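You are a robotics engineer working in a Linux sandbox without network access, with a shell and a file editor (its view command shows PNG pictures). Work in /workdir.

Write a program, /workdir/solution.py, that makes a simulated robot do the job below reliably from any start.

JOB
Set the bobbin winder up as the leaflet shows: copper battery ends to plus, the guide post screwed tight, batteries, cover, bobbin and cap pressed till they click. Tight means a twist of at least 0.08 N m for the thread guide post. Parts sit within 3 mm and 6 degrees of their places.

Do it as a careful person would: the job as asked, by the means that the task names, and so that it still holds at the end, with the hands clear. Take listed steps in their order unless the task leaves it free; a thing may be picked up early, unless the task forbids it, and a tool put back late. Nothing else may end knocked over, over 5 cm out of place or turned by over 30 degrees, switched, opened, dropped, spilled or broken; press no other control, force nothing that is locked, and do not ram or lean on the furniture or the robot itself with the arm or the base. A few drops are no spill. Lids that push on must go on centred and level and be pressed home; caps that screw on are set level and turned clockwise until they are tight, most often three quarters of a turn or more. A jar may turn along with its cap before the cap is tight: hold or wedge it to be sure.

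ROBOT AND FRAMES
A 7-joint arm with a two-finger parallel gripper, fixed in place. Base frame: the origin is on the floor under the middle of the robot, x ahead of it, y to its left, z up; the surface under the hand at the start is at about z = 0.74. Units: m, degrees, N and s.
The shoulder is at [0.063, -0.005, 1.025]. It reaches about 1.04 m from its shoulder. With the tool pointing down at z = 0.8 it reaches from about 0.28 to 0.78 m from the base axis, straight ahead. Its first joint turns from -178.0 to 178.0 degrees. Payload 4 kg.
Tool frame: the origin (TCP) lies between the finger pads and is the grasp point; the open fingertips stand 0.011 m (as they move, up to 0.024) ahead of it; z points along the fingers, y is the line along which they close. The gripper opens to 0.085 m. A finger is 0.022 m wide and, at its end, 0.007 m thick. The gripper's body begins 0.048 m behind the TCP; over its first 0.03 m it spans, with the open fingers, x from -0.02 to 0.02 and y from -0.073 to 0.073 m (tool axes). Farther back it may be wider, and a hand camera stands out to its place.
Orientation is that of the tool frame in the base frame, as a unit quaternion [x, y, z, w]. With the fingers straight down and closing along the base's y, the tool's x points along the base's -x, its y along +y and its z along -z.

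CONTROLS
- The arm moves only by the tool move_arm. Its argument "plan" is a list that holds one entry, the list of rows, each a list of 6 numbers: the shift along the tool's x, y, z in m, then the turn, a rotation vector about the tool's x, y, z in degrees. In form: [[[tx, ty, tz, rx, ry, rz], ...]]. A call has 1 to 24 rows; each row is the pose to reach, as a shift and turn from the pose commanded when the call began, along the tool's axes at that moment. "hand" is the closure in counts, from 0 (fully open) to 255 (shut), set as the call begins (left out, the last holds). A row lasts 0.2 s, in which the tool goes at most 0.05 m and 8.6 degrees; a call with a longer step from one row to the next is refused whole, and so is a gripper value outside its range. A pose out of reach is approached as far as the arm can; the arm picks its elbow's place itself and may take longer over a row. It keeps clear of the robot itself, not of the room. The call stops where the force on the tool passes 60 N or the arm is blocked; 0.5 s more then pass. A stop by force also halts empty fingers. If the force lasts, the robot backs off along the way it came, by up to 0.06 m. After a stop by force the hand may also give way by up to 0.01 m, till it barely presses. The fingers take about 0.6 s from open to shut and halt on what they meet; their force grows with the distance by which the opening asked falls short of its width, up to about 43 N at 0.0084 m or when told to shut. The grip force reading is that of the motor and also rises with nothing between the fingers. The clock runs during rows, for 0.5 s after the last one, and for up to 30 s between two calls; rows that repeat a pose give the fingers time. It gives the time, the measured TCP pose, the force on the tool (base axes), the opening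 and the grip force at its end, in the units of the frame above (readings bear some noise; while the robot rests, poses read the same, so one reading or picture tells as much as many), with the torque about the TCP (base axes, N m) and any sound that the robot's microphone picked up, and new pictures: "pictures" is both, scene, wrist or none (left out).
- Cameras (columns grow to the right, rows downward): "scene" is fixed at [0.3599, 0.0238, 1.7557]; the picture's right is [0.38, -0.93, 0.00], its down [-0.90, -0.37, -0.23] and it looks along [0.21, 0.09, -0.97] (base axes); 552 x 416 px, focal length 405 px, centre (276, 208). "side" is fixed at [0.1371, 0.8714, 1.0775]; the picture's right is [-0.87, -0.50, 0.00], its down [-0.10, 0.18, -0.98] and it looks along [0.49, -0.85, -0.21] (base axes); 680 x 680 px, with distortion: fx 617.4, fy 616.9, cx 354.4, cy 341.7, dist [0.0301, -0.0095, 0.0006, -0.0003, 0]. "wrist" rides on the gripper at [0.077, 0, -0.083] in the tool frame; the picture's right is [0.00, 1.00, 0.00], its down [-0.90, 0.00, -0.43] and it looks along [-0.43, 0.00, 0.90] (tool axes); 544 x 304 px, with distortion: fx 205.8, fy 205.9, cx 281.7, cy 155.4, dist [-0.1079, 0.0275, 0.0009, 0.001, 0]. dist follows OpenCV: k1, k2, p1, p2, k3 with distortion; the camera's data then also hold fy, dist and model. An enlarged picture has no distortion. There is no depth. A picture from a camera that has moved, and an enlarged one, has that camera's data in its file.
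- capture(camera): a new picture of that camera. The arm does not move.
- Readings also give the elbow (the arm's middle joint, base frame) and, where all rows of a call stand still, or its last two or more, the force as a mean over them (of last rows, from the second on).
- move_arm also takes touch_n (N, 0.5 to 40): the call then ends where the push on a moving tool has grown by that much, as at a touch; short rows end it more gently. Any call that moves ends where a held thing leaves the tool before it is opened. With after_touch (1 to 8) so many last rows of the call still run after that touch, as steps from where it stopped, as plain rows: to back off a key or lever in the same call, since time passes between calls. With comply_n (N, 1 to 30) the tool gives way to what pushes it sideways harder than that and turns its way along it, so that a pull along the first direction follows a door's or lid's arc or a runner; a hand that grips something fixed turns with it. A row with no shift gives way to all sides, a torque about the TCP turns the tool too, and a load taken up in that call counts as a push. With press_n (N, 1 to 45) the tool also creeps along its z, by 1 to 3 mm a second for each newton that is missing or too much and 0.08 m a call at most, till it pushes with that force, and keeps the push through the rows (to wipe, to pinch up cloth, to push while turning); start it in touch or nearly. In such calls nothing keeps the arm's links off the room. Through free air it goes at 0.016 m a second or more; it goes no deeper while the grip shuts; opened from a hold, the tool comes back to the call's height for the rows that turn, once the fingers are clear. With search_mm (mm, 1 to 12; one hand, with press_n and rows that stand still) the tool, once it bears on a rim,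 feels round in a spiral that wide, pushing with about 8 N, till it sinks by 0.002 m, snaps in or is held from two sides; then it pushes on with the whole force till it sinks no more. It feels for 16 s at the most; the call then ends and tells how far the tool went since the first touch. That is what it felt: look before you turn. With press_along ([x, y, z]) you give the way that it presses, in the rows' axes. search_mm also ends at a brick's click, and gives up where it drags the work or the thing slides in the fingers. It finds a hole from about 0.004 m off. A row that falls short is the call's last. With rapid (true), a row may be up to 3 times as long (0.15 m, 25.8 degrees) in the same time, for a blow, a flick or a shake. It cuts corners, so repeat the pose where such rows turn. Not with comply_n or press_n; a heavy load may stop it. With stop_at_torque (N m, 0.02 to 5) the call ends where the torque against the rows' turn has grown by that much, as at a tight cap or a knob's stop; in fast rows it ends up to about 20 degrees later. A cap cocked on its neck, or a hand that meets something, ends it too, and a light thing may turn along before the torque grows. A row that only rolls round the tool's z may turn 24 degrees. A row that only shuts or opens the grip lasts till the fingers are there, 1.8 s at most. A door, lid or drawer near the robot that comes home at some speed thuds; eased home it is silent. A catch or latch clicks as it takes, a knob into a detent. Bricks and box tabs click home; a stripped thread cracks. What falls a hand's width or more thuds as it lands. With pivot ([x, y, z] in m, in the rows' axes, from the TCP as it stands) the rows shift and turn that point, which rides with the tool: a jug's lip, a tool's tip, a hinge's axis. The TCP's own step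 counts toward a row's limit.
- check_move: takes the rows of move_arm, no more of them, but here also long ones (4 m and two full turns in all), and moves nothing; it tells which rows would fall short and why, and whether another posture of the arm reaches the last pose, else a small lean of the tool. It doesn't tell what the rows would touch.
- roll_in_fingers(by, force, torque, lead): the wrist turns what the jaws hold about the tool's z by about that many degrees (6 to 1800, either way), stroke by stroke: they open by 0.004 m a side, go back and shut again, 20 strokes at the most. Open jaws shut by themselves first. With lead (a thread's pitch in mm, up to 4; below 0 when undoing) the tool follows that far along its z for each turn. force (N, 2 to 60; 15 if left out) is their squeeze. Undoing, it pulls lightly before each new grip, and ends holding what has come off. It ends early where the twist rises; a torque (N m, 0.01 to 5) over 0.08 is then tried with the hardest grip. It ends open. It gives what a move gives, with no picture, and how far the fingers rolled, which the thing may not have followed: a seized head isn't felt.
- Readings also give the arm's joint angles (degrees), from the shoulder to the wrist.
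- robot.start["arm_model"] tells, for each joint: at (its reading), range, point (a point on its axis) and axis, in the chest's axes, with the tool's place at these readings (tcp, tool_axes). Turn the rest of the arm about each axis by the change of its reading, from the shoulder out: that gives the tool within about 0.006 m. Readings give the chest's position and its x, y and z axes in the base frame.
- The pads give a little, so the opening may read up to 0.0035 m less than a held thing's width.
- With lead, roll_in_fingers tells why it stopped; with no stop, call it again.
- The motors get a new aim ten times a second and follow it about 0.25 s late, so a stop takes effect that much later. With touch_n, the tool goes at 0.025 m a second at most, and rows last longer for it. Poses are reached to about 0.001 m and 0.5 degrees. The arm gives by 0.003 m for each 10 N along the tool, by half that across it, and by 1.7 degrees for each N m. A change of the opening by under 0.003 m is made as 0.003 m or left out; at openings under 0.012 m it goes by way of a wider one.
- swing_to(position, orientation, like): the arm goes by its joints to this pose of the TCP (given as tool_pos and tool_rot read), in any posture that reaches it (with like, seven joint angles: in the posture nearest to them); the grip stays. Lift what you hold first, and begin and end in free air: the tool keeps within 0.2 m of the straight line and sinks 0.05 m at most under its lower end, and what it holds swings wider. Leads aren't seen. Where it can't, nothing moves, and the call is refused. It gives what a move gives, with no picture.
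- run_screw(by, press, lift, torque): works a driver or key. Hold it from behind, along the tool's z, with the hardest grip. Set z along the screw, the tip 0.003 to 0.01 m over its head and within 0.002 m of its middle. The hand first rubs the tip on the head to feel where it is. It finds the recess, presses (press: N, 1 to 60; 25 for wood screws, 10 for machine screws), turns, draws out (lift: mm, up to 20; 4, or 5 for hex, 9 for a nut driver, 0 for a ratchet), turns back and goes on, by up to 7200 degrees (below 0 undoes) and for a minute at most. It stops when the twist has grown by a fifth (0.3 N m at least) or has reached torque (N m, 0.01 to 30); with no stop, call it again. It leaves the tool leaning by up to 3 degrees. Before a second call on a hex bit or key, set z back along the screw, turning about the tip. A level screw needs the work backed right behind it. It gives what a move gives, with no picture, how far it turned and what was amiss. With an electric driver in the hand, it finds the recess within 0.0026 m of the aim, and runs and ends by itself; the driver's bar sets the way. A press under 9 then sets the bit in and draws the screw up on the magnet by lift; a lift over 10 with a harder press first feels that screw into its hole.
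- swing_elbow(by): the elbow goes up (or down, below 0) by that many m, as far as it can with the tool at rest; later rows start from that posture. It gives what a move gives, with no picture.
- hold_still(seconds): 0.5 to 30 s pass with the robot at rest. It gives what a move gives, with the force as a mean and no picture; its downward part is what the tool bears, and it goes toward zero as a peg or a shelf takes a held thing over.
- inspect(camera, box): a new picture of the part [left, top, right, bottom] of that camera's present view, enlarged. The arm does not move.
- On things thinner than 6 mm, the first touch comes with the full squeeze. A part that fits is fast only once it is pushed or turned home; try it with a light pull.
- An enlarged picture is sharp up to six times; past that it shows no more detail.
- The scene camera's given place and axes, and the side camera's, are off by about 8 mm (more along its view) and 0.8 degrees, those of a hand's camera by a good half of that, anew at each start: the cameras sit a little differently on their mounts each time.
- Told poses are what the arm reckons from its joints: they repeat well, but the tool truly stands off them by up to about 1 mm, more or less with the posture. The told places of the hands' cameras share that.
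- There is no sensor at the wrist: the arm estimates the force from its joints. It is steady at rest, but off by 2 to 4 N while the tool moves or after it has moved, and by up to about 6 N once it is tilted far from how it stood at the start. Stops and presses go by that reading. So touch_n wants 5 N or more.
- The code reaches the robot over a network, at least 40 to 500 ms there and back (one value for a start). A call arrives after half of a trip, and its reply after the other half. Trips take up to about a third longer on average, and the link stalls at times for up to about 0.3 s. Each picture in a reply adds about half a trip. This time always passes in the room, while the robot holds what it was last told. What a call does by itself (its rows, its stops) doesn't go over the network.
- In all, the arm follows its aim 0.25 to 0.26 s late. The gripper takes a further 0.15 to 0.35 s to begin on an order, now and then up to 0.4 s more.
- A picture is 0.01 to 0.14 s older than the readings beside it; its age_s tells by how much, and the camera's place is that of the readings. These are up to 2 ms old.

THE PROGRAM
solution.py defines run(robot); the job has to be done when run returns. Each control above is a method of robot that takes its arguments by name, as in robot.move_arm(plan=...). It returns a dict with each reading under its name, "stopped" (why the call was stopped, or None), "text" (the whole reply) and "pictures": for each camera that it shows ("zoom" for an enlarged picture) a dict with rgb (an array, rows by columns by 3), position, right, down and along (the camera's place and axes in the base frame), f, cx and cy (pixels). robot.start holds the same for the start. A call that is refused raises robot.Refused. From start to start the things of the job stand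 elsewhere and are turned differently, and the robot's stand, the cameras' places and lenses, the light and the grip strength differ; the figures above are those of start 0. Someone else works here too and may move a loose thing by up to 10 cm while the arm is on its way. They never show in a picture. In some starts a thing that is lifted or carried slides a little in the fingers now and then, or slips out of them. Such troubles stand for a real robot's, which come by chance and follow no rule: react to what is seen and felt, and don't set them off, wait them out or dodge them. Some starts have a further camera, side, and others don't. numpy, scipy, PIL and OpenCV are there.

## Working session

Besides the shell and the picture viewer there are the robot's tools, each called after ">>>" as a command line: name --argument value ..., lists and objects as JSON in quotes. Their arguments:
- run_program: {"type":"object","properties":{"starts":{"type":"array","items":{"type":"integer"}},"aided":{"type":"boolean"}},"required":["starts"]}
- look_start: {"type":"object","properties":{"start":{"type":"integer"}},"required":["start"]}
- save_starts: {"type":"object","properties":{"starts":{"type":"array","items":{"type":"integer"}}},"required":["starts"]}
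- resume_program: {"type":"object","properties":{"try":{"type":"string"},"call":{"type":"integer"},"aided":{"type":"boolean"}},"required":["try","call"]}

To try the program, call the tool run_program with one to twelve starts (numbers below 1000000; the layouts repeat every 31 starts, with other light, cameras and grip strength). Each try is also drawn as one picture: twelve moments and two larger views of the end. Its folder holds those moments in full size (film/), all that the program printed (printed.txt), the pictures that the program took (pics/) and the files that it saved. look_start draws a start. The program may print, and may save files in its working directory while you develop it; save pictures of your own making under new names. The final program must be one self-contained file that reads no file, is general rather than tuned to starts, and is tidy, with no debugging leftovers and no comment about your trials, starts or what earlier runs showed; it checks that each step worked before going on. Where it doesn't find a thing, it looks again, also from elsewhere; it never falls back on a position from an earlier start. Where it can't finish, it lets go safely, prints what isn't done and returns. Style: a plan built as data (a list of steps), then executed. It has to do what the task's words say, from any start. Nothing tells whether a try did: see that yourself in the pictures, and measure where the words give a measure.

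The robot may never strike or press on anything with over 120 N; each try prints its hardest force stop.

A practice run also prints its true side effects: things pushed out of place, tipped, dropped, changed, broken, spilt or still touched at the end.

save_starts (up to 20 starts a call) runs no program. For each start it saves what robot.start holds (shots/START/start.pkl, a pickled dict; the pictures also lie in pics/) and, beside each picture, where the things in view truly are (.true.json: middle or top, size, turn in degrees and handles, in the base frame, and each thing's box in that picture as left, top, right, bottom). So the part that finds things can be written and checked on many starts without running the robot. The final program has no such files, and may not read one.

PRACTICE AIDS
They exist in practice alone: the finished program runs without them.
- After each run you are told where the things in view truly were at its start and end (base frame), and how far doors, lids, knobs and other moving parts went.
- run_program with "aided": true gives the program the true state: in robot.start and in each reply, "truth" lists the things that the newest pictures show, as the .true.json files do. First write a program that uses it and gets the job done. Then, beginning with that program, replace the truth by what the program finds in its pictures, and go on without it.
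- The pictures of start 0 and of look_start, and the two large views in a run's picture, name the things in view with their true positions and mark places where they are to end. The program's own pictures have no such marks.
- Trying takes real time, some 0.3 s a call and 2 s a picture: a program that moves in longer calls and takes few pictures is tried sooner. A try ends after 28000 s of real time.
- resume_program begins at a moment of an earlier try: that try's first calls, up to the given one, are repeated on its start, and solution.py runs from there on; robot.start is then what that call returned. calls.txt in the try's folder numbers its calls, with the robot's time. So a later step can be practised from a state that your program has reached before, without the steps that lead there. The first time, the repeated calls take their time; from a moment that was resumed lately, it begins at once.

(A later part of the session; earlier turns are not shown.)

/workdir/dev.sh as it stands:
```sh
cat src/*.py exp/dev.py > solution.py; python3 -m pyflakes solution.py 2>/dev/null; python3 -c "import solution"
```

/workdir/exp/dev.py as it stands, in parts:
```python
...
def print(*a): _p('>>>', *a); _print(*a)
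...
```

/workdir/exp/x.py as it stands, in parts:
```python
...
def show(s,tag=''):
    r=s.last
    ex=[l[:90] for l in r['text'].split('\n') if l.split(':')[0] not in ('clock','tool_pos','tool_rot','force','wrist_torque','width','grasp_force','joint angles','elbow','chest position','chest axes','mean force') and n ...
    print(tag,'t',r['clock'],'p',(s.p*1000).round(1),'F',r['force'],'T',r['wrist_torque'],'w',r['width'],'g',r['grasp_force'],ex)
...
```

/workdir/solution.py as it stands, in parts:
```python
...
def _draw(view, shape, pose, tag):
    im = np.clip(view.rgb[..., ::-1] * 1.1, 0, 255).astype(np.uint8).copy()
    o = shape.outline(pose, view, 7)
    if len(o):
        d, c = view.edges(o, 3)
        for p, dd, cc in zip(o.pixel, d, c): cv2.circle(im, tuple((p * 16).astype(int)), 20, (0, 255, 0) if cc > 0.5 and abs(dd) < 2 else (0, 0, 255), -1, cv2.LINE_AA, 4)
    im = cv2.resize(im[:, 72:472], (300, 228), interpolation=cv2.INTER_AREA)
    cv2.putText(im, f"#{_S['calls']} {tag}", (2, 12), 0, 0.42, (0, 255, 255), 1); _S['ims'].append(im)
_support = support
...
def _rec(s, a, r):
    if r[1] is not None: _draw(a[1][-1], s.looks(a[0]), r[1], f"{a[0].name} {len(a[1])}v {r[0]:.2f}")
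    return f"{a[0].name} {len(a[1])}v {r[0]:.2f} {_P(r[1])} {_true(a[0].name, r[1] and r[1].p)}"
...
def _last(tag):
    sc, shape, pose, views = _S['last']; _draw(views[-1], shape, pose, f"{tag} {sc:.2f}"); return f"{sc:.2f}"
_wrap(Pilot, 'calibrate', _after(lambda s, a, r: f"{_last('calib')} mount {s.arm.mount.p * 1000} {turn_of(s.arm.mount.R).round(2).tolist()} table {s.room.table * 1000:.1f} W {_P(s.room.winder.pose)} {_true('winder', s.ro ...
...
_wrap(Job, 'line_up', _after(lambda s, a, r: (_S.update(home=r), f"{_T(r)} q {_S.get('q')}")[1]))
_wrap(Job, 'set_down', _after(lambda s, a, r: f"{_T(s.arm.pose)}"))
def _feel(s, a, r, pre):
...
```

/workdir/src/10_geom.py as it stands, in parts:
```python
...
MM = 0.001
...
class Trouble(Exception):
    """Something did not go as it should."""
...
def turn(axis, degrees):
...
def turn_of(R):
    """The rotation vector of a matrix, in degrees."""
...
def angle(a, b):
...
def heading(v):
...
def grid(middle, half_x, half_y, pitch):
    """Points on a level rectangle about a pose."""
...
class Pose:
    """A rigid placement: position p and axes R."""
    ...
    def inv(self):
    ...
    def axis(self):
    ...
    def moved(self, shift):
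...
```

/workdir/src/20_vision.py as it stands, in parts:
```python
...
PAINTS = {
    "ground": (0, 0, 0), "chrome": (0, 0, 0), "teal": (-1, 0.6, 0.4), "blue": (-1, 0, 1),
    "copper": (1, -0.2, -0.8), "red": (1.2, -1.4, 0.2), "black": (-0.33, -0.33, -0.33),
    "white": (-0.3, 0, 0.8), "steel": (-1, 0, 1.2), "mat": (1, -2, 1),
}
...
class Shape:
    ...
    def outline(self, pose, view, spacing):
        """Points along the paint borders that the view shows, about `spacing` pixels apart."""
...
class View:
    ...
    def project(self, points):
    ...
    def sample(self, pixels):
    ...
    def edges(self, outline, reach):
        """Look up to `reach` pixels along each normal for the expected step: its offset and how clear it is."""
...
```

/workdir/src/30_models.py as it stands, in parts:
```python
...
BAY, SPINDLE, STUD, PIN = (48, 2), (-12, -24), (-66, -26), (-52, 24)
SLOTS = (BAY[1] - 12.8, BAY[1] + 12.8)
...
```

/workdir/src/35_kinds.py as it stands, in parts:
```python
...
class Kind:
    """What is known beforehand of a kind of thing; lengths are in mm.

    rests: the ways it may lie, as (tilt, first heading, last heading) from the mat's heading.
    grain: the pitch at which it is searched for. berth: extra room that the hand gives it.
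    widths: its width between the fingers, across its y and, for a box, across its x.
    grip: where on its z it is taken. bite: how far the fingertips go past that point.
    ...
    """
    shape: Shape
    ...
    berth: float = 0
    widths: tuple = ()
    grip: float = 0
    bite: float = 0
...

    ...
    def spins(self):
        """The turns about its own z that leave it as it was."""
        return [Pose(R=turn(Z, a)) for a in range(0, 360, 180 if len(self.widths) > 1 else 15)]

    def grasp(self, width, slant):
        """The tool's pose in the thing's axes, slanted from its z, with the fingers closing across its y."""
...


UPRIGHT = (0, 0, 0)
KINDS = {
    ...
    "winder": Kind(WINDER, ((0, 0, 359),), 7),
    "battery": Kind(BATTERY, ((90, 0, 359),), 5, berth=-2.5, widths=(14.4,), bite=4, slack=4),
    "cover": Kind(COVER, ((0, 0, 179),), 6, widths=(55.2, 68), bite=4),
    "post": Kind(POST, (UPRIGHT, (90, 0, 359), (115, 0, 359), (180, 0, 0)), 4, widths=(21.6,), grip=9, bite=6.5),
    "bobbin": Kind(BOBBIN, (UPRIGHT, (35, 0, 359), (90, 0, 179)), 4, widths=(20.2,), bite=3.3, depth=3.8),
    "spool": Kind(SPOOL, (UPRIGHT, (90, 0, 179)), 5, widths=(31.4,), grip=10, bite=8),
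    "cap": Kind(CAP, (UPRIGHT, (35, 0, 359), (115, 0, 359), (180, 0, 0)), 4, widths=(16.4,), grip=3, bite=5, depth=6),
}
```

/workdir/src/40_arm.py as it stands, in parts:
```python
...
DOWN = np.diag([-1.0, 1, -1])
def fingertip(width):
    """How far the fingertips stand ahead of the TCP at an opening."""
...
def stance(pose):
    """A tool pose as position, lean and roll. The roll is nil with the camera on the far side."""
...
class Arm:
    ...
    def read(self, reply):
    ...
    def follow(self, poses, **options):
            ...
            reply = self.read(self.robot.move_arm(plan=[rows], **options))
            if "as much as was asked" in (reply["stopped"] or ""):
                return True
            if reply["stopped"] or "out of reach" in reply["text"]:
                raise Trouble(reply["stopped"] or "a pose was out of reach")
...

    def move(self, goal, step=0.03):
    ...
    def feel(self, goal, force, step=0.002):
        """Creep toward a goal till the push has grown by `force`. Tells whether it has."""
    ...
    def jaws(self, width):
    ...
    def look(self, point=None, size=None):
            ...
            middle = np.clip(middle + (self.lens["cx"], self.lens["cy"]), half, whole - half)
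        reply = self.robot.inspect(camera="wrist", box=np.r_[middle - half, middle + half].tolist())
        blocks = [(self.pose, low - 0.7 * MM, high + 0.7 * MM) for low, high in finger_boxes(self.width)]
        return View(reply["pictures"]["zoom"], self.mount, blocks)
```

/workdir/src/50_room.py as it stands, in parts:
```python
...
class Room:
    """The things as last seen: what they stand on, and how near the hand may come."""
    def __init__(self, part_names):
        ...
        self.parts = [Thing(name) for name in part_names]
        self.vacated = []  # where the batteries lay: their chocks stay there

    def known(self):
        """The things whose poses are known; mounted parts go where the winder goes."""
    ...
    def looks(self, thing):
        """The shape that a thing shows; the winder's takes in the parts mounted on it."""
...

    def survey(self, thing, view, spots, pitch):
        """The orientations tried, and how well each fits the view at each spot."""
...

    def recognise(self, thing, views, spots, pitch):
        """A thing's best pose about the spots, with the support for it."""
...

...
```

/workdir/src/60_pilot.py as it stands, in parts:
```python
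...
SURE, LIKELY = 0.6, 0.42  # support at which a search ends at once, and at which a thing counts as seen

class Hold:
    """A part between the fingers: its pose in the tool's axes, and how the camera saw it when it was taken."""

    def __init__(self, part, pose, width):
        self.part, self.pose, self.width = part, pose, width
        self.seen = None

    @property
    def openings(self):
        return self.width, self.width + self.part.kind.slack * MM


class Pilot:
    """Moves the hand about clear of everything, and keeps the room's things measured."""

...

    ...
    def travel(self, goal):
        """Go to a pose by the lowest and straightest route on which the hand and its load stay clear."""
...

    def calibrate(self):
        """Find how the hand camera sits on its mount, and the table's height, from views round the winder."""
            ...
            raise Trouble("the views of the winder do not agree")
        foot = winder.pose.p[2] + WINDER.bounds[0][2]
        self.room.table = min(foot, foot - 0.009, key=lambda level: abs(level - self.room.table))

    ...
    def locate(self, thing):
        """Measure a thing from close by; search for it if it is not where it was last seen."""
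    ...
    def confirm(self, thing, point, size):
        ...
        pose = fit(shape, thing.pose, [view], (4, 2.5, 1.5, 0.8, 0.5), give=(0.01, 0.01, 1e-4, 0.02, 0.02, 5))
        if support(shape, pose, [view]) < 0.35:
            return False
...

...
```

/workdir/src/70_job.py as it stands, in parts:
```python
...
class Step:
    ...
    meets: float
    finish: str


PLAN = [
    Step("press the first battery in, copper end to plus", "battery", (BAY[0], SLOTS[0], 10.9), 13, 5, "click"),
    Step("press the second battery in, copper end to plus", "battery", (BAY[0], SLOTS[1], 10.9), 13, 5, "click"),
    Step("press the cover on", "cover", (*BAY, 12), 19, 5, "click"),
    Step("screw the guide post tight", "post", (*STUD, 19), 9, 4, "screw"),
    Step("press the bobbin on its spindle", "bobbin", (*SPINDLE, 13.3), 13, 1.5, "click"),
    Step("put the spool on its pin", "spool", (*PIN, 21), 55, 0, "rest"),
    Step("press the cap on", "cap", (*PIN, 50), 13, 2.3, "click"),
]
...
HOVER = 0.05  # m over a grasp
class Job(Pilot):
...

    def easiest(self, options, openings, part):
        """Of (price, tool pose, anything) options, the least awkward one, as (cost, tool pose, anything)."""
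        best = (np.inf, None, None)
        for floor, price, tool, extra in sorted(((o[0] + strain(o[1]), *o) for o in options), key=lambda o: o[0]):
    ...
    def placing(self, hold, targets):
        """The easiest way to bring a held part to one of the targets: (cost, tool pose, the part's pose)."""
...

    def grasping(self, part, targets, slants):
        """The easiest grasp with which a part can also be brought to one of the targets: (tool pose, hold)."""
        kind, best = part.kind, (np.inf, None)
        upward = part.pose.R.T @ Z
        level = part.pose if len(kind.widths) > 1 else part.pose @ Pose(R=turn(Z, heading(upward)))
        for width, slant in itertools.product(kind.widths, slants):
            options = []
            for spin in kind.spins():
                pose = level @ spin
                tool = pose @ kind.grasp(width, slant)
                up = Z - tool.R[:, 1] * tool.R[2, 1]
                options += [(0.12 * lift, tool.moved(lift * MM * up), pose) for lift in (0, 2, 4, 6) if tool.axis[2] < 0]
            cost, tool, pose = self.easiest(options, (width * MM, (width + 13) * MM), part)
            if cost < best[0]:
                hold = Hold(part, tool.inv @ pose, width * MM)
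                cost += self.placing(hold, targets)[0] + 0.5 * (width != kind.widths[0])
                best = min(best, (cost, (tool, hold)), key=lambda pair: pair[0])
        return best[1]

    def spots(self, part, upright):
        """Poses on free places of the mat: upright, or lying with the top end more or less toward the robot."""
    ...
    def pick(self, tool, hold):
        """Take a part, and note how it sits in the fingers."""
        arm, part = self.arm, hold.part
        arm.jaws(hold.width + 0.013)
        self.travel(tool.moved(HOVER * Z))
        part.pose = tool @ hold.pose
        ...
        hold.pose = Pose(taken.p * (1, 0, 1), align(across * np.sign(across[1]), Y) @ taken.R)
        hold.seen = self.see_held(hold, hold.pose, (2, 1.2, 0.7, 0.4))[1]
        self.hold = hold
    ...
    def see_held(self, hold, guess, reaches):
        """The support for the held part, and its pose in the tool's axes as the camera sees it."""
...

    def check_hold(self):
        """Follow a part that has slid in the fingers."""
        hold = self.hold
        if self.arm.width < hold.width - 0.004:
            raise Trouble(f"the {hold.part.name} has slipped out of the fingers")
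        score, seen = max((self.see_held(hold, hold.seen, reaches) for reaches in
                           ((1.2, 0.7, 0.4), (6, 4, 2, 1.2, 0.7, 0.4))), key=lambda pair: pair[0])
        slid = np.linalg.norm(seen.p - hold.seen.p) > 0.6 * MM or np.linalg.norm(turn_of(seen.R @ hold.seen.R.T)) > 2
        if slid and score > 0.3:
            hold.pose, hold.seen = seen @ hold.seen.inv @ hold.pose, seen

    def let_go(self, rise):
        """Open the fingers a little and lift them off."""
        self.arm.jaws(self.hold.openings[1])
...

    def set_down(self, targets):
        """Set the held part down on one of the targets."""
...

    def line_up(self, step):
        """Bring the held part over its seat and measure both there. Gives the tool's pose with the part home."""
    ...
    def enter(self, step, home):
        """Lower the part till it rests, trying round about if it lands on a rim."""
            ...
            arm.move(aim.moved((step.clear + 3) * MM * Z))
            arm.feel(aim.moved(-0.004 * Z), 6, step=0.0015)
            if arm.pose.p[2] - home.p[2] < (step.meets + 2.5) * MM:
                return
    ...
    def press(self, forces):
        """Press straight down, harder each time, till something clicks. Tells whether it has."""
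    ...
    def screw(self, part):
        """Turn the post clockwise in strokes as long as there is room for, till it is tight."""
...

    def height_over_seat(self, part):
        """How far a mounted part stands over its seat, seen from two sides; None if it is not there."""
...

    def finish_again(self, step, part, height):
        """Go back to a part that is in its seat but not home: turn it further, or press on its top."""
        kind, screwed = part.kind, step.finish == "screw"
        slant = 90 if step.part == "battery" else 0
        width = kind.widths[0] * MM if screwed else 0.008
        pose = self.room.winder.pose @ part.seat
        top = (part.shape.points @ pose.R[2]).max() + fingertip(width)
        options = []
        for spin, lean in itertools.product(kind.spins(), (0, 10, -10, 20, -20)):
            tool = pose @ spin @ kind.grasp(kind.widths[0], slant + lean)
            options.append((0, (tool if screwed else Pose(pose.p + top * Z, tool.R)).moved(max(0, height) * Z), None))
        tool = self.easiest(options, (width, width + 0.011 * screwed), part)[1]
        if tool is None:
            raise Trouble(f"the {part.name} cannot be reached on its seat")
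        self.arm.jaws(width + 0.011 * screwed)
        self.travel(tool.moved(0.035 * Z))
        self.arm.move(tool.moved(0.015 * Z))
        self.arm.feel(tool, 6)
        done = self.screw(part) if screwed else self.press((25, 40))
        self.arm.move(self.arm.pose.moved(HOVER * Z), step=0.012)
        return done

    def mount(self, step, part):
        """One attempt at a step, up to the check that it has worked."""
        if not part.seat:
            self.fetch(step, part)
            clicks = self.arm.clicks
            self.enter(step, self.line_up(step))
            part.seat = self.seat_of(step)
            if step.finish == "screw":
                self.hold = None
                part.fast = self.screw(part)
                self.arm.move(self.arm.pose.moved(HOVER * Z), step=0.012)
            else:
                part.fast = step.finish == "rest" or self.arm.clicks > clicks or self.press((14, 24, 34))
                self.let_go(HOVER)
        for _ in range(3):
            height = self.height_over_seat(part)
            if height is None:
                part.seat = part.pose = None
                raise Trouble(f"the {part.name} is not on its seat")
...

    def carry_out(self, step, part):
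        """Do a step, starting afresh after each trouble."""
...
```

```bash
cd /workdir && cat tools/truth.py | head -40; cat tools/lay.py | head -40; ls shots | tr '\n' ' '; ls shots/5 shots/5/pics; python3 - <<'E'
import json,glob
f=glob.glob('shots/5/pics/*scene.true.json')[0]
d=json.load(open(f))
for t in (d if isinstance(d,list) else d.get('things',d)): print(str(t)[:330])
E
```

```text
import json
def truth(s):
    th={}
    for cam in ['scene','wrist','side']:
        try: t=json.load(open(f'/workdir/shots/{s}/pics/000_{cam}.true.json'))['things']
        except FileNotFoundError: continue
        for x in t: th.setdefault((x['name'],tuple(x['centre'])),x)
    return list(th.values())
import sys; sys.path.insert(0,'tools')
from truth import truth
import numpy as np, pickle, json
names=set()
for s in range(31):
    T=truth(s); st=pickle.load(open(f'shots/{s}/start.pkl','rb')); c=st['pictures']['scene']
    p=np.array(c['position']); a=np.array(c['along']); hit=p+a*(0.75-p[2])/a[2]
    g={}
    for t in T: g.setdefault(t['name'],[]).append(t); names.add(t['name'])
    f=lambda n:' '.join('(%.2f,%.2f,%s,t%s)'%(*t['centre'][:2],int(t.get('yaw',999)),t.get('tilt')) for t in g.get(n,[]))
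    print(s,'hit %.2f %.2f'%tuple(hit[:2]),'tool',np.round(st['tool_pos'],2),'mat',f('bobbin winder board'),'W',f('bobbin winder'),'L',f('leaflet'),f('instruction leaflet'))
    print('      cov',f('battery cover'),'post',f('thread guide post'),'bob',f('empty bobbin'),'sp',f('winding spool'),'cap',f('spool cap'))
print(names)
0 1 10 1029 11 12 13 14 15 16 17 18 19 2 20 21 22 23 24 25 26 27 28 29 3 30 31 4 5 6 60 7 8 9 shots/5:
pics
start.pkl

shots/5/pics:
000_scene.json
000_scene.png
000_scene.true.json
000_side.json
000_side.png
000_side.true.json
000_wrist.json
000_wrist.png
000_wrist.true.json
{'name': 'bobbin winder', 'centre': [0.565, 0.2, 0.791], 'size': [0.19, 0.1, 0.084], 'yaw': -90.0, 'tilt': 0, 'foot_top_z': [0.749, 0.833], 'box': [225, 135, 272, 223]}
{'name': 'winding spool', 'centre': [0.469, 0.396, 0.77], 'size': [0.032, 0.03, 0.042], 'yaw': -126.0, 'tilt': 0, 'foot_top_z': [0.749, 0.791], 'box': [287, 262, 303, 278]}
{'name': 'battery', 'centre': [0.51, 0.011, 0.756], 'size': [0.05, 0.014, 0.015], 'yaw': -90.0, 'tilt': 9, 'foot_top_z': [0.748, 0.764], 'box': [271, 83, 277, 107]}
{'name': 'battery', 'centre': [0.56, 0.01, 0.756], 'size': [0.05, 0.014, 0.015], 'yaw': -90.0, 'tilt': 9, 'foot_top_z': [0.748, 0.764], 'box': [248, 83, 255, 107]}
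{'name': 'battery cover', 'centre': [0.682, 0.046, 0.761], 'size': [0.068, 0.055, 0.024], 'yaw': 132.0, 'tilt': 0, 'foot_top_z': [0.749, 0.773], 'box': [176, 90, 215, 130]}
{'name': 'thread guide post', 'centre': [0.723, 0.238, 0.751], 'size': [0.022, 0.022, 0.032], 'yaw': 17.0, 'tilt': 90, 'foot_top_z': [0.737, 0.764], 'box': [172, 190, 184, 206]}
{'name': 'empty bobbin', 'centre': [0.475, 0.117, 0.755], 'size': [0.021, 0.02, 0.012], 'yaw': 77.0, 'tilt': 0, 'foot_top_z': [0.749, 0.761], 'box': [285, 137, 295, 147]}
{'name': 'spool cap', 'centre': [0.426, 0.16, 0.748], 'size': [0.03, 0.029, 0.016], 'yaw': 30.0, 'tilt': 0, 'foot_top_z': [0.74, 0.756], 'box': [305, 156, 319, 169]}
{'name': 'bobbin winder board', 'centre': [0.585, 0.2, 0.746], 'size': [0.54, 0.24, 0.012], 'yaw': -90.0, 'tilt': 0, 'foot_top_z': [0.74, 0.752], 'box': [184, 61, 295, 304]}
```

```bash
cd /workdir && cat tools/off1.py; cat runs/015_start36/printed.txt | tail -5; ls runs | tr '\n' ' '
```

```text
import sys,pickle,glob,time
exec(''.join(open(f).read() for f in sorted(glob.glob('/workdir/src/[1-5]*.py'))))
np.set_printoptions(precision=3,suppress=True,linewidth=200)
def draw(v,items,sc=1):
    im=cv2.resize(np.clip(v.rgb[...,::-1]*1.1,0,255).astype(np.uint8),None,fx=sc,fy=sc,interpolation=cv2.INTER_CUBIC)
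    for shape,pose in items:
        o=shape.outline(pose,v,4)
        if len(o):
            d,c=v.edges(o,3)
            for p,dd,cc in zip(o.pixel,d,c): cv2.circle(im,tuple((((p+0.5)*sc-0.5)*16).astype(int)),12,(0,255,0) if cc>0.5 and abs(dd)<1.5 else (0,0,255),-1,cv2.LINE_AA,4)
    return im
def sheet(ims,cols,name='/workdir/v/a.png'):
    ims=list(ims)
    while len(ims)%cols: ims.append(ims[0]*0)
    cv2.imwrite(name,np.vstack([np.hstack(ims[i:i+cols]) for i in range(0,len(ims),cols)]))
NAMES={'battery':'battery','cover':'battery cover','post':'thread guide post','bobbin':'empty bobbin','spool':'winding spool','cap':'spool cap','winder':'bobbin winder'}
def mkview(l): return View(l,None,[(Pose(l['tp'],l['tR']),lo,hi) for lo,hi in finger_boxes(l['w'])])
screw the guide post tight: the post cannot be reached
screw the guide post tight: the post cannot be reached
screw the guide post tight: the post cannot be reached
Stopped: the post cannot be reached.
Not done: screw the guide post tight; press the bobbin on its spindle; put the spool on its pin; press the cap on
003_start0 004_start0 005_start0 006_start0 007_start0 008_start0 009_start0 010_start0 012_start0 013_start32 013_start33 013_start34 013_start40 014_start31 014_start32 014_start33 014_start34 014_start35 014_start36 014_start37 014_start38 014_start39 014_start40 015_start31 015_start36 
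```

```bash
cd /workdir && cp -r src src_v1 && python3 - <<'E'
import re
def sub(path, old, new, n=1):
    s=open(path).read()
    assert s.count(old)>=1, (path, old[:60])
    open(path,'w').write(s.replace(old,new) if n==0 else s.replace(old,new,n))

p='src/35_kinds.py'
sub(p,"widths: its width between the fingers, across its y and, for a box, across its x.","widths: its widths between the fingers along its x, y and z; nil where it is not taken that way.")
sub(p,"    widths: tuple = ()\n","    widths: tuple = (0, 0, 0)\n")
sub(p,"180 if len(self.widths) > 1 else 15","180 if self.widths[0] else 15")
s=open(p).read()
a=s.index("    def grasp(self"); b=s.index("UPRIGHT =")
s=s[:a]+'''    def grasp(self, slant, side=1):
        """The tool's pose in the thing's axes: slanted from its z, the fingers closing along axis `side`."""
        R = DOWN @ turn(Y, slant)
        corner = self.bite * np.cos(np.radians(slant)) + 11 * abs(np.sin(np.radians(slant)))
        rise = max(0, corner - self.depth) if abs(slant) < 70 else 0
        point = (self.grip + rise) * MM * Z * (side != 2)
        tool = Pose(point + R[:, 2] * (self.bite * MM - fingertip(self.widths[side] * MM)), R)
        return Pose(R=(turn(Z, 90), np.eye(3), turn(X, 90))[side]) @ tool


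'''+s[b:]
s=s.replace("widths=(14.4,)","widths=(0, 14.4, 0)").replace("widths=(55.2, 68)","widths=(68, 55.2, 0)").replace("widths=(21.6,)","widths=(0, 21.6, 32)").replace("widths=(20.2,)","widths=(0, 20.2, 11)").replace("widths=(31.4,)","widths=(0, 31.4, 42)").replace("widths=(16.4,)","widths=(0, 16.4, 0)")
open(p,'w').write(s)
E
sed -n 28,60p src/35_kinds.py
```

```text
                         for swing in np.arange(first, last + 1e-6, step)])

    def spins(self):
        """The turns about its own z that leave it as it was."""
        return [Pose(R=turn(Z, a)) for a in range(0, 360, 180 if self.widths[0] else 15)]

    def grasp(self, slant, side=1):
        """The tool's pose in the thing's axes: slanted from its z, the fingers closing along axis `side`."""
        R = DOWN @ turn(Y, slant)
        corner = self.bite * np.cos(np.radians(slant)) + 11 * abs(np.sin(np.radians(slant)))
        rise = max(0, corner - self.depth) if abs(slant) < 70 else 0
        point = (self.grip + rise) * MM * Z * (side != 2)
        tool = Pose(point + R[:, 2] * (self.bite * MM - fingertip(self.widths[side] * MM)), R)
        return Pose(R=(turn(Z, 90), np.eye(3), turn(X, 90))[side]) @ tool


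UPRIGHT = (0, 0, 0)
KINDS = {
    "mat": Kind(MAT, ((0, -90, 90),), 12),
    "leaflet": Kind(LEAFLET, ((20, -24, 24),), 8, berth=6),
    "shirt": Kind(SHIRT, (UPRIGHT,), 20),
    "winder": Kind(WINDER, ((0, 0, 359),), 7),
    "battery": Kind(BATTERY, ((90, 0, 359),), 5, berth=-2.5, widths=(0, 14.4, 0), bite=4, slack=4),
    "cover": Kind(COVER, ((0, 0, 179),), 6, widths=(68, 55.2, 0), bite=4),
    "post": Kind(POST, (UPRIGHT, (90, 0, 359), (115, 0, 359), (180, 0, 0)), 4, widths=(0, 21.6, 32), grip=9, bite=6.5),
    "bobbin": Kind(BOBBIN, (UPRIGHT, (35, 0, 359), (90, 0, 179)), 4, widths=(0, 20.2, 11), bite=3.3, depth=3.8),
    "spool": Kind(SPOOL, (UPRIGHT, (90, 0, 179)), 5, widths=(0, 31.4, 42), grip=10, bite=8),
    "cap": Kind(CAP, (UPRIGHT, (35, 0, 359), (115, 0, 359), (180, 0, 0)), 4, widths=(0, 16.4, 0), grip=3, bite=5, depth=6),
}
```

```bash
cd /workdir && python3 - <<'E'
def sub(path, old, new):
    s=open(path).read()
    assert s.count(old)==1, (path, s.count(old), old[:60])
    open(path,'w').write(s.replace(old,new))
def between(path,a,b,new):
    s=open(path).read(); i=s.index(a); j=s.index(b,i)
    open(path,'w').write(s[:i]+new+s[j:])

between('src/35_kinds.py',"    def grasp(self","UPRIGHT =",'''    def grasps(self, slants):
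        """The ways to take it at these slants from its z: the width, and the tool's pose in the thing's axes."""
        for side, facing in enumerate((turn(Z, 90), np.eye(3), turn(X, 90))):
            width = self.widths[side] * MM
            for slant, flip in itertools.product(slants if side < 2 else (0,), (0, 180)) if width else ():
                R = DOWN @ turn(Y, slant) @ turn(Z, flip)
                corner = self.bite * np.cos(np.radians(slant)) + 11 * np.sin(np.radians(slant))
                rise = max(0, corner - self.depth) if slant < 70 else 0
                point = (self.grip + rise) * MM * Z * (side < 2)
                yield width, Pose(R=facing) @ Pose(point + R[:, 2] * (self.bite * MM - fingertip(width)), R)


''')

p='src/40_arm.py'
sub(p,'''        reply = self.robot.inspect(camera="wrist", box=np.r_[middle - half, middle + half].tolist())
''','''        reply = self.robot.inspect(camera="wrist", box=np.r_[middle - half, middle + half].tolist())
        self.clicks += "snap" in reply["text"]
''')

p='src/50_room.py'
sub(p,'''        self.vacated = []  # where the batteries lay: their chocks stay there
''','''        self.vacated = []  # where the batteries lay: their chocks stay there
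        self.plus = {}  # for each battery slot, the way along the winder's x to its plus mark
''')
sub(p,'''    def survey(self, thing, view, spots, pitch):''','''    def read_marks(self, views):
        """Find the end of each battery slot that bears the copper plus mark."""
        def copper(x, y):
            points = self.winder.pose(grid(Pose((x * MM, y * MM, 0)), 0.004, 0.006, 0.002))
            return np.mean([np.log(view.sample(view.project(points)[0][None]) + 10) @ PAINTS["copper"] for view in views])

        self.plus = {y: 1 if copper(BAY[0] + 8, y) > copper(BAY[0] - 8, y) else -1 for y in SLOTS}

    def survey(self, thing, view, spots, pitch):''')

p='src/60_pilot.py'
sub(p,'''        foot = winder.pose.p[2]''','''        self.room.read_marks(views)
        foot = winder.pose.p[2]''')
sub(p,"if support(shape, pose, [view]) < 0.35:","if support(shape, pose, [view]) < LIKELY:")
between(p,"class Hold:","class Pilot:",'''class Hold:
    """A part between the fingers: its pose in the tool's axes, its width, and the opening that goes round it."""

    def __init__(self, part, pose, width, gape):
        self.part, self.pose, self.width, self.gape = part, pose, width, gape
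        self.seen = None  # the pose as the camera makes it out
        self.clearness = 0.0  # the support for that when the part was taken

    @property
    def openings(self):
        return self.width, self.width + self.part.kind.slack * MM


''')

p='src/70_job.py'
s=open(p).read().replace("SLOTS[0], 10.9), 13, 5,","SLOTS[0], 11.5), 13, 5.2,").replace("SLOTS[1], 10.9), 13, 5,","SLOTS[1], 11.5), 13, 5.2,"); open(p,'w').write(s)
between(p,"    def grasping(self","    def spots(self",'''    def grasping(self, part, targets, slants):
        """The easiest grasp with which a part can also be brought to one of the targets: (tool pose, hold)."""
        kind, best = part.kind, (np.inf, None)
        level = part.pose if kind.widths[0] else part.pose @ Pose(R=turn(Z, heading(part.pose.R.T @ Z)))
        for (spare, surcharge), (width, grasp) in itertools.product(((11, 0), (5, 1)), list(kind.grasps(slants))):
            price = surcharge + 0.5 * (width != kind.widths[1] * MM)
            options = []
            for pose in (level @ spin for spin in kind.spins()):
                tool = pose @ grasp
                cant = tool.R[2, 1]
                options += [(price + 0.12 * lift + cant ** 2, tool.moved(lift * MM * (Z - cant * tool.R[:, 1])), pose)
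                            for lift in np.arange(0, kind.bite - 1, 2) if tool.axis[2] < 0]
            cost, tool, pose = self.easiest(options, (width, width + spare * MM), part, best[0])
            if tool:
                hold = Hold(part, tool.inv @ pose, width, width + spare * MM)
                best = min(best, (cost + self.placing(hold, targets)[0], (tool, hold)), key=lambda pair: pair[0])
        return best[1]

''')
sub(p,'''    def easiest(self, options, openings, part):''','''    def easiest(self, options, openings, part, limit=np.inf):''')
sub(p,"best = (np.inf, None, None)","best = (limit, None, None)")
sub(p,'''        arm.jaws(hold.width + 0.013)
        self.travel''','''        arm.jaws(hold.gape)
        self.travel''')
sub(p,"            arm.jaws(hold.width + 0.013)\n","            arm.jaws(max(hold.gape, arm.width + 0.005))\n")
sub(p,"hold.seen = self.see_held(hold, hold.pose, (2, 1.2, 0.7, 0.4))[1]","hold.clearness, hold.seen = self.see_held(hold, hold.pose, (2, 1.2, 0.7, 0.4))")
between(p,"    def check_hold(self","    def let_go(self",'''    def check_hold(self):
        """Follow a part that has slid in the fingers."""
        hold = self.hold
        if self.arm.width < hold.width - 0.004:
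            raise Trouble(f"the {hold.part.name} has slipped out of the fingers")
        score, seen = max((self.see_held(hold, hold.seen, reaches) for reaches in
                           ((1.2, 0.7, 0.4), (6, 4, 2, 1.2, 0.7, 0.4))), key=lambda pair: pair[0])
        if score < 0.45 * hold.clearness:
            raise Trouble(f"the {hold.part.name} has shifted in the fingers")
        if np.linalg.norm(seen.p - hold.seen.p) > 0.6 * MM or np.linalg.norm(turn_of(seen.R @ hold.seen.R.T)) > 2:
            hold.pose, hold.seen = seen @ hold.seen.inv @ hold.pose, seen

''')
between(p,"    def let_go(self","    def line_up(self",'''    def let_go(self):
        """Open the fingers a little and lift them off."""
        arm, hold, self.hold = self.arm, self.hold, None
        arm.jaws(max(hold.width, arm.width) + hold.part.kind.slack * MM)
        hold.part.pose = arm.pose @ hold.pose
        arm.move(arm.pose.moved(HOVER * Z), step=0.012)

    def set_down(self, targets, checked=True):
        """Set the held part down on one of the targets."""
        _, tool, target = self.placing(self.hold, targets)
        if tool is None:
            raise Trouble(f"there is no room to set the {self.hold.part.name} down")
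        self.travel(tool.moved(0.035 * Z))
        if checked:
            self.check_hold()
            tool = target @ self.hold.pose.inv
            self.arm.move(tool.moved(0.01 * Z))
        self.arm.feel(tool.moved(-0.008 * Z), 6, step=0.0012)
        self.let_go()

    def seat_of(self, step):
        """A step's seat in the winder's axes; a battery's copper end goes to the plus mark."""
        R = turn(Y, 90 * self.room.plus[step.seat[1]]) if step.part == "battery" else None
        return Pose(np.array(step.seat) * MM, R)

    def way_for(self, step, part):
        """A grasp that suits the seat, or else one to set the part down in a better way: (grasp, where to)."""
        seats = [self.room.winder.pose @ self.seat_of(step)]
        ways = [(seats, slants) for slants in step.slants]
        ways += [(self.spots(part, True), range(0, 126, 5))] * (step.part != "battery")
        ways += [(self.spots(part, False), range(0, 141, 10))] * (step.part != "cover")
        for targets, slants in ways:
            grasp = self.grasping(part, targets, slants)
            if grasp:
                return grasp, None if targets is seats else targets
        raise Trouble(f"the {part.name} cannot be reached")

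    def fetch(self, step, part):
        """Get the part into the fingers in a way that suits its seat, by way of the mat if need be."""
        for _ in range(4):
            self.locate(part)
            grasp, stopover = self.way_for(step, part)
            self.pick(*grasp)
            if not stopover:
                return
            self.set_down(stopover)
        raise Trouble(f"the {part.name} could not be turned the right way")

''')
sub(p,'''            arm.feel(aim.moved(-0.004 * Z), 6, step=0.0015)
''','''            if not arm.feel(aim.moved(-0.008 * Z), 6, step=0.0015):
                raise Trouble(f"the {step.part} met no seat")
''')
between(p,"    def finish_again(self","    def carry_out(self",'''    def finish_again(self, step, part, height):
        """Go back to a part that is in its seat but not home: turn it further, or press on it with shut fingers."""
        screwed = step.finish == "screw"
        pose = (self.room.winder.pose @ part.seat).moved(max(0, height) * Z)
        top = pose.p + ((part.shape.points @ pose.R[2]).max() + fingertip(0)) * Z
        tools = [pose @ spin @ grasp for spin in part.kind.spins() for width, grasp in part.kind.grasps(step.slants[-1])]
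        opening = part.kind.widths[1] * MM + 0.011 if screwed else 0
        tool = self.easiest([(angle(t.axis, -Z) / 5, t if screwed else Pose(top, t.R), None) for t in tools], [opening], part)[1]
        if tool is None:
            raise Trouble(f"the {part.name} cannot be reached on its seat")
        self.arm.jaws(opening)
        self.travel(tool.moved(0.035 * Z))
        self.arm.move(tool.moved(0.015 * Z))
        self.arm.feel(tool, 6)
        done = self.screw(part) if screwed else self.press((25, 42))
        self.arm.move(self.arm.pose.moved(HOVER * Z), step=0.012)
        return done

    def mount(self, step, part):
        """One attempt at a step, up to the check that it has worked."""
        if not part.seat:
            self.fetch(step, part)
            clicks = self.arm.clicks
            self.enter(step, self.line_up(step))
            part.seat = self.seat_of(step)
            if step.finish == "screw":
                part.fast = self.screw(part)
            else:
                part.fast = step.finish == "rest" or self.arm.clicks > clicks or self.press((14, 24, 34))
            self.let_go()
        for tries_left in (2, 1, 0):
            height = self.height_over_seat(part)
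            if height is None:
                part.seat, part.pose, part.fast = None, None, False
                raise Trouble(f"the {part.name} is not on its seat")
            if part.fast and height < 3 * MM:
                return
            if tries_left:
                part.fast = self.finish_again(step, part, height) or part.fast
        raise Trouble(f"the {part.name} would not go home")

    def recover(self):
        """Get the hand up and empty, setting down what it still holds."""
        arm, hold = self.arm, self.hold
        if hold and arm.width < hold.width - 0.004:
            hold.part.pose = self.hold = None
        elif hold and hold.part.seat:
            self.let_go()
        arm.move(arm.pose.moved(Z * max(0.01, self.room.table + 0.13 - arm.pose.p[2])), step=0.012)
        if self.hold:
            self.set_down(self.spots(hold.part, True) + self.spots(hold.part, False), checked=False)

''')
sub(p,'''    finish: str


PLAN''','''    finish: str

    @property
    def slants(self):
        """The slants of the fingers to the part's axis that suit the seat, in groups from the best on."""
        if self.finish == "screw":
            return [0], [0, 4], [0, 4, 8]
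        return [range(60, 121, 5) if self.part == "battery" else range(0, 21, 5)]


PLAN''')
E
cat > exp/dev.py <<'E'


# ======== dev wrapper
import time as _time, traceback as _tb, pickle as _pk
np.set_printoptions(precision=1, suppress=True, linewidth=200, floatmode='fixed')
_S = dict(clock=0, truth={}, ims=[], calls=0, rooms=[], job=None, recs=[], inseek=0)
_NAMES = {'battery': 'battery', 'cover': 'battery cover', 'post': 'thread guide post', 'bobbin': 'empty bobbin', 'spool': 'winding spool', 'cap': 'spool cap', 'winder': 'bobbin winder'}
_print = print
def _p(*a):
    with open('dev.txt', 'a') as f: _print(f"{_S['clock']:.0f}#{_S['calls']}", *a, file=f)
def print(*a): _p('>>>', *a); _print(*a)
def _v(v, k=1000, d=1): return '(' + ' '.join(f"{x * k:.{d}f}" for x in v) + ')'
def _P(pose): return 'None' if pose is None else f"{_v(pose.p, d=0)} t{angle(pose.axis, Z):.0f} az{heading(pose.axis if angle(pose.axis, Z) > 20 else pose.R[:, 0]):.0f}"
def _T(tool): s = stance(tool); return f"{_v(s[:3], d=0)} t{angle(tool.axis, -Z):.0f} r{s[5]:.0f}"
def _true(name, p):
    c = [t for t in _S['truth'].get(_NAMES.get(name), [])]
    if not c or p is None: return ''
    t = min(c, key=lambda t: np.linalg.norm(t['centre'] - p))
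    return f"err{_v(p - t['centre'])} tt{t.get('tilt')}"
class _Robot:
    def __init__(s, r): s.r = r; s.start = r.start; s.Refused = r.Refused
    def __getattr__(s, n):
        def f(**k):
            r = getattr(s.r, n)(**k); _S['calls'] += 1
            _S['clock'] = r.get('clock', _S['clock'])
            g = {}
            for t in r.get('truth', []): g.setdefault(t['name'], []).append(t)
            job = _S['job']; held = job and job.hold and _NAMES[job.hold.part.name]
            for name, ts in g.items():
                old = _S['truth'].get(name)
                if old and name != 'battery' and name not in (held, _S.get('washeld')) and np.linalg.norm(np.subtract(old[0]['centre'], ts[0]['centre'])) > 0.004:
                    _p('MOVED', name, _v(old[0]['centre'], d=0), _v(ts[0]['centre'], d=0))
            if held: _S['washeld'] = held
            elif _S.get('washeld') in g: _S['washeld'] = None
            _S['truth'].update(g)
            if 'joint angles' in r: _S['q'] = r['joint angles']
            ex = [l[:70] for l in r['text'].split('\n') if l.startswith(('heard', 'stopped')) or 'out of reach' in l]
            ex = [l for l in ex if 'as much as was asked' not in l and l != 'heard: snap']
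            if ex: _p('!!', n, ex, 'w', r.get('width'), 'q', _v(_S.get('q'), 1, 0))
            return r
        return f
def _draw(view, shape, pose, tag):
    im = np.clip(view.rgb[..., ::-1] * 1.1, 0, 255).astype(np.uint8).copy()
    o = shape.outline(pose, view, 7)
    if len(o):
        d, c = view.edges(o, 3)
        for p, dd, cc in zip(o.pixel, d, c): cv2.circle(im, tuple((p * 16).astype(int)), 20, (0, 255, 0) if cc > 0.5 and abs(dd) < 2 else (0, 0, 255), -1, cv2.LINE_AA, 4)
    im = cv2.resize(im[:, 72:472], (300, 228), interpolation=cv2.INTER_AREA)
    cv2.putText(im, f"#{_S['calls']} {tag}", (2, 12), 0, 0.42, (0, 0, 0), 3); cv2.putText(im, f"#{_S['calls']} {tag}", (2, 12), 0, 0.42, (0, 255, 255), 1)
    _S['ims'].append((_S['calls'], im))
_support = support
def support(shape, pose, views):
    s = _support(shape, pose, views); _S['last'] = (s, shape, pose, views); return s
def _wrap(cls, name, say, pre=lambda s, a: None):
    f = getattr(cls, name)
    def g(self, *a, **k):
        t = _time.process_time(); before = pre(self, a)
        try: r = f(self, *a, **k)
        except Trouble:
            if name == 'seek': _S['inseek'] = 0; _p('seek FAILED', a[0].name, ' '.join(_S['recs']))
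            raise
        m = say(self, a, r, before)
        if m: _p(name, m, f"[{_time.process_time() - t:.0f}s]" if _time.process_time() - t > 4 else '')
        return r
    setattr(cls, name, g)
def _rec(s, a, r, b):
    if r[1] is not None and (r[0] > 0.4 or not _S['inseek']): _draw(a[1][-1], s.looks(a[0]), r[1], f"{a[0].name} {len(a[1])}v {r[0]:.2f}")
    if _S['inseek']: _S['recs'].append(f"{r[0] * 100:.0f}"); return
    return f"{a[0].name} {r[0]:.2f} {_P(r[1])} {_true(a[0].name, r[1] and r[1].p)}"
_wrap(Room, 'recognise', _rec)
_wrap(Pilot, 'seek', lambda s, a, r, b: (_S.update(inseek=0), f"{a[0].name} {' '.join(_S['recs'])} {_P(a[0].pose)} {_true(a[0].name, a[0].pose.p)}")[1], lambda s, a: _S.update(inseek=1, recs=[]))
def _last(tag):
    sc, shape, pose, views = _S['last']; _draw(views[-1], shape, pose, f"{tag} {sc:.2f}"); return f"{sc:.2f}"
_wrap(Pilot, 'calibrate', lambda s, a, r, b: f"{_last('calib')} mount {_v(s.arm.mount.p)} {_v(turn_of(s.arm.mount.R), 1)} table {s.room.table * 1000:.1f} W {_P(s.room.winder.pose)} {_true('winder', s.room.winder.pose.p)} plus {list(s.room.plus.values())}")
_wrap(Pilot, 'confirm', lambda s, a, r, b: f"{a[0].name} {r} {_last('confirm')} {_v(_S['last'][2].p - b.p)} {turn_of(_S['last'][2].R @ b.R.T)[2]:.1f}", lambda s, a: a[0].pose)
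def _dump(s, a):
    r = s.room; f = lambda p: None if p is None else (p.p, p.R)
    _S['rooms'].append(dict(call=_S['calls'], step=PLAN.index(a[0]), table=r.table, tool=f(s.arm.pose), vacated=list(r.vacated), things=[(f(t.pose), f(t.seat)) for t in (r.mat, r.leaflet, r.shirt, r.winder, *r.parts)]))
_wrap(Job, 'way_for', lambda s, a, r, b: f"{a[1].name} {'via mat' if r[1] else 'direct'} {_T(r[0][0])} slant{angle(r[0][1].pose.axis, -Z):.0f} w{r[0][1].width * 1000:.0f}/{r[0][1].gape * 1000:.0f}", _dump)
_wrap(Job, 'pick', lambda s, a, r, b: f"{_last('held')} d{_v(a[1].seen.p - a[1].pose.p)} {turn_of(a[1].seen.R @ a[1].pose.R.T)[1]:.1f} w{s.arm.width * 1000:.1f}")
def _held(s, a, r, b): _S['held'] = max(_S.get('held') or (0,), (r[0], _S['last'], r[1], a[1]), key=lambda t: t[0])
_wrap(Job, 'see_held', _held)
def _check(s, a, r, b):
    sc, _S['last'], seen, was = _S['held']; return f"{_last('held')} d{_v(seen.p - was.p)} {turn_of(seen.R @ was.R.T)[1]:.1f} w{s.arm.width * 1000:.1f}"
_wrap(Job, 'check_hold', _check, lambda s, a: _S.update(held=None))
_wrap(Job, 'line_up', lambda s, a, r, b: (_S.update(home=r), f"{_T(r)} q{_v(_S.get('q'), 1, 0)}")[1])
_wrap(Job, 'set_down', lambda s, a, r, b: f"{_T(s.arm.pose)}")
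def _feel(s, a, r, b):
    h = _S.get('home')
    near = h is not None and np.linalg.norm((s.pose.p - h.p)[:2]) < 0.006
    if a[1] == 8 and not r: return
    return f"{a[1]}N {'touch' if r else 'none'} " + (f"home{_v(s.pose.p - h.p)}" if near else f"goal{_v(s.pose.p - a[0].p)}") + ' SNAP' * (s.clicks > b)
_wrap(Arm, 'feel', _feel, lambda s, a: s.clicks)
_wrap(Arm, 'twist', lambda s, a, r, b: _S['tw'].append(f"{a[0]}:{(s.pose.p[2] - _S['home'].p[2]) * 1000:.1f}"))
_wrap(Job, 'screw', lambda s, a, r, b: f"{r} n{len(_S['tw'])} {' '.join(_S['tw'][:2])} .. {' '.join(_S['tw'][-2:])}", lambda s, a: _S.update(tw=[]))
_wrap(Job, 'height_over_seat', lambda s, a, r, b: f"{a[0].name} {_last('seat')} {r is not None} off{_v(s.room.winder.pose.inv(_S['last'][2].p) - a[0].seat.p)} {_true(a[0].name, _S['last'][2].p)}")
_wrap(Job, 'finish_again', lambda s, a, r, b: f"{r}")
_wrap(Pilot, 'survey', lambda s, a, r, b: f"shirt {_P(s.room.shirt.pose)}", lambda s, a: _S.update(job=s))
_run = run
def run(robot):
    try: _run(_Robot(robot))
    except Exception: _tb.print_exc(); _p('CRASH', _tb.format_exc()[-400:])
    finally:
        _pk.dump(_S['rooms'], open('rooms.pkl', 'wb'))
        _pk.dump([(c, cv2.imencode('.jpg', im)[1]) for c, im in _S['ims']], open('ims.pkl', 'wb'))
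        _p('cpu', round(_time.process_time()))
E
cat > tools/sh.py <<'E'
# usage: sh.py run:from-to [run:from-to ...] -> v/a.jpg
import sys,pickle,cv2,glob,numpy as np
ims=[]
for a in sys.argv[1:]:
    r,rg=a.split(':'); lo,hi=(rg.split('-')*2)[:2]
    d=sorted(glob.glob(f'/workdir/runs/*{r}' if '_' in r else f'/workdir/runs/*_start{r}'))[-1]
    ims+=[cv2.imdecode(b,1) for c,b in pickle.load(open(d+'/ims.pkl','rb')) if int(lo)<=c<=int(hi)]
n=min(5,len(ims)); ims+=[ims[0]*0]*(-len(ims)%n)
cv2.imwrite('/workdir/v/a.jpg',np.vstack([np.hstack(ims[i:i+n]) for i in range(0,len(ims),n)])); print(len(ims))
E
sh dev.sh; python3 - <<'E'
import sys; sys.path.insert(0,'/workdir')
exec(''.join(open(f).read() for f in sorted(__import__('glob').glob('/workdir/src/*.py'))))
import time
class J(Job):
    def __init__(s): s.room=Room([st.part for st in PLAN]); s.hold=None
j=J(); r=j.room; r.table=.7407
r.mat.pose=Pose((.585,.2,.7497)); r.leaflet.pose=Pose((.7623,.366,.7407),turn(Z,2.3)@turn(Y,20)); r.winder.pose=Pose((.5654,.2003,.7797),turn(Z,-90.4))
r.parts[3].pose=Pose((.7234,.2386,.7518),turn(Z,107.4)@turn(Y,90))
t=time.time(); (tool,hold),to=j.way_for(PLAN[3],r.parts[3]); print(stance(tool),hold.width,hold.gape,angle(hold.pose.axis,-Z),time.time()-t, stance(j.placing(hold,to)[1]))
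E
```

```text
[  0.71935898   0.23733362   0.77160452   4.48561188 -14.31360493
  -2.39613684] 0.032 0.037 90.0 2.6531314849853516 [ 6.04826226e-01 -2.73761827e-02  7.80925746e-01  0.00000000e+00
  0.00000000e+00  3.99301058e+01]
```

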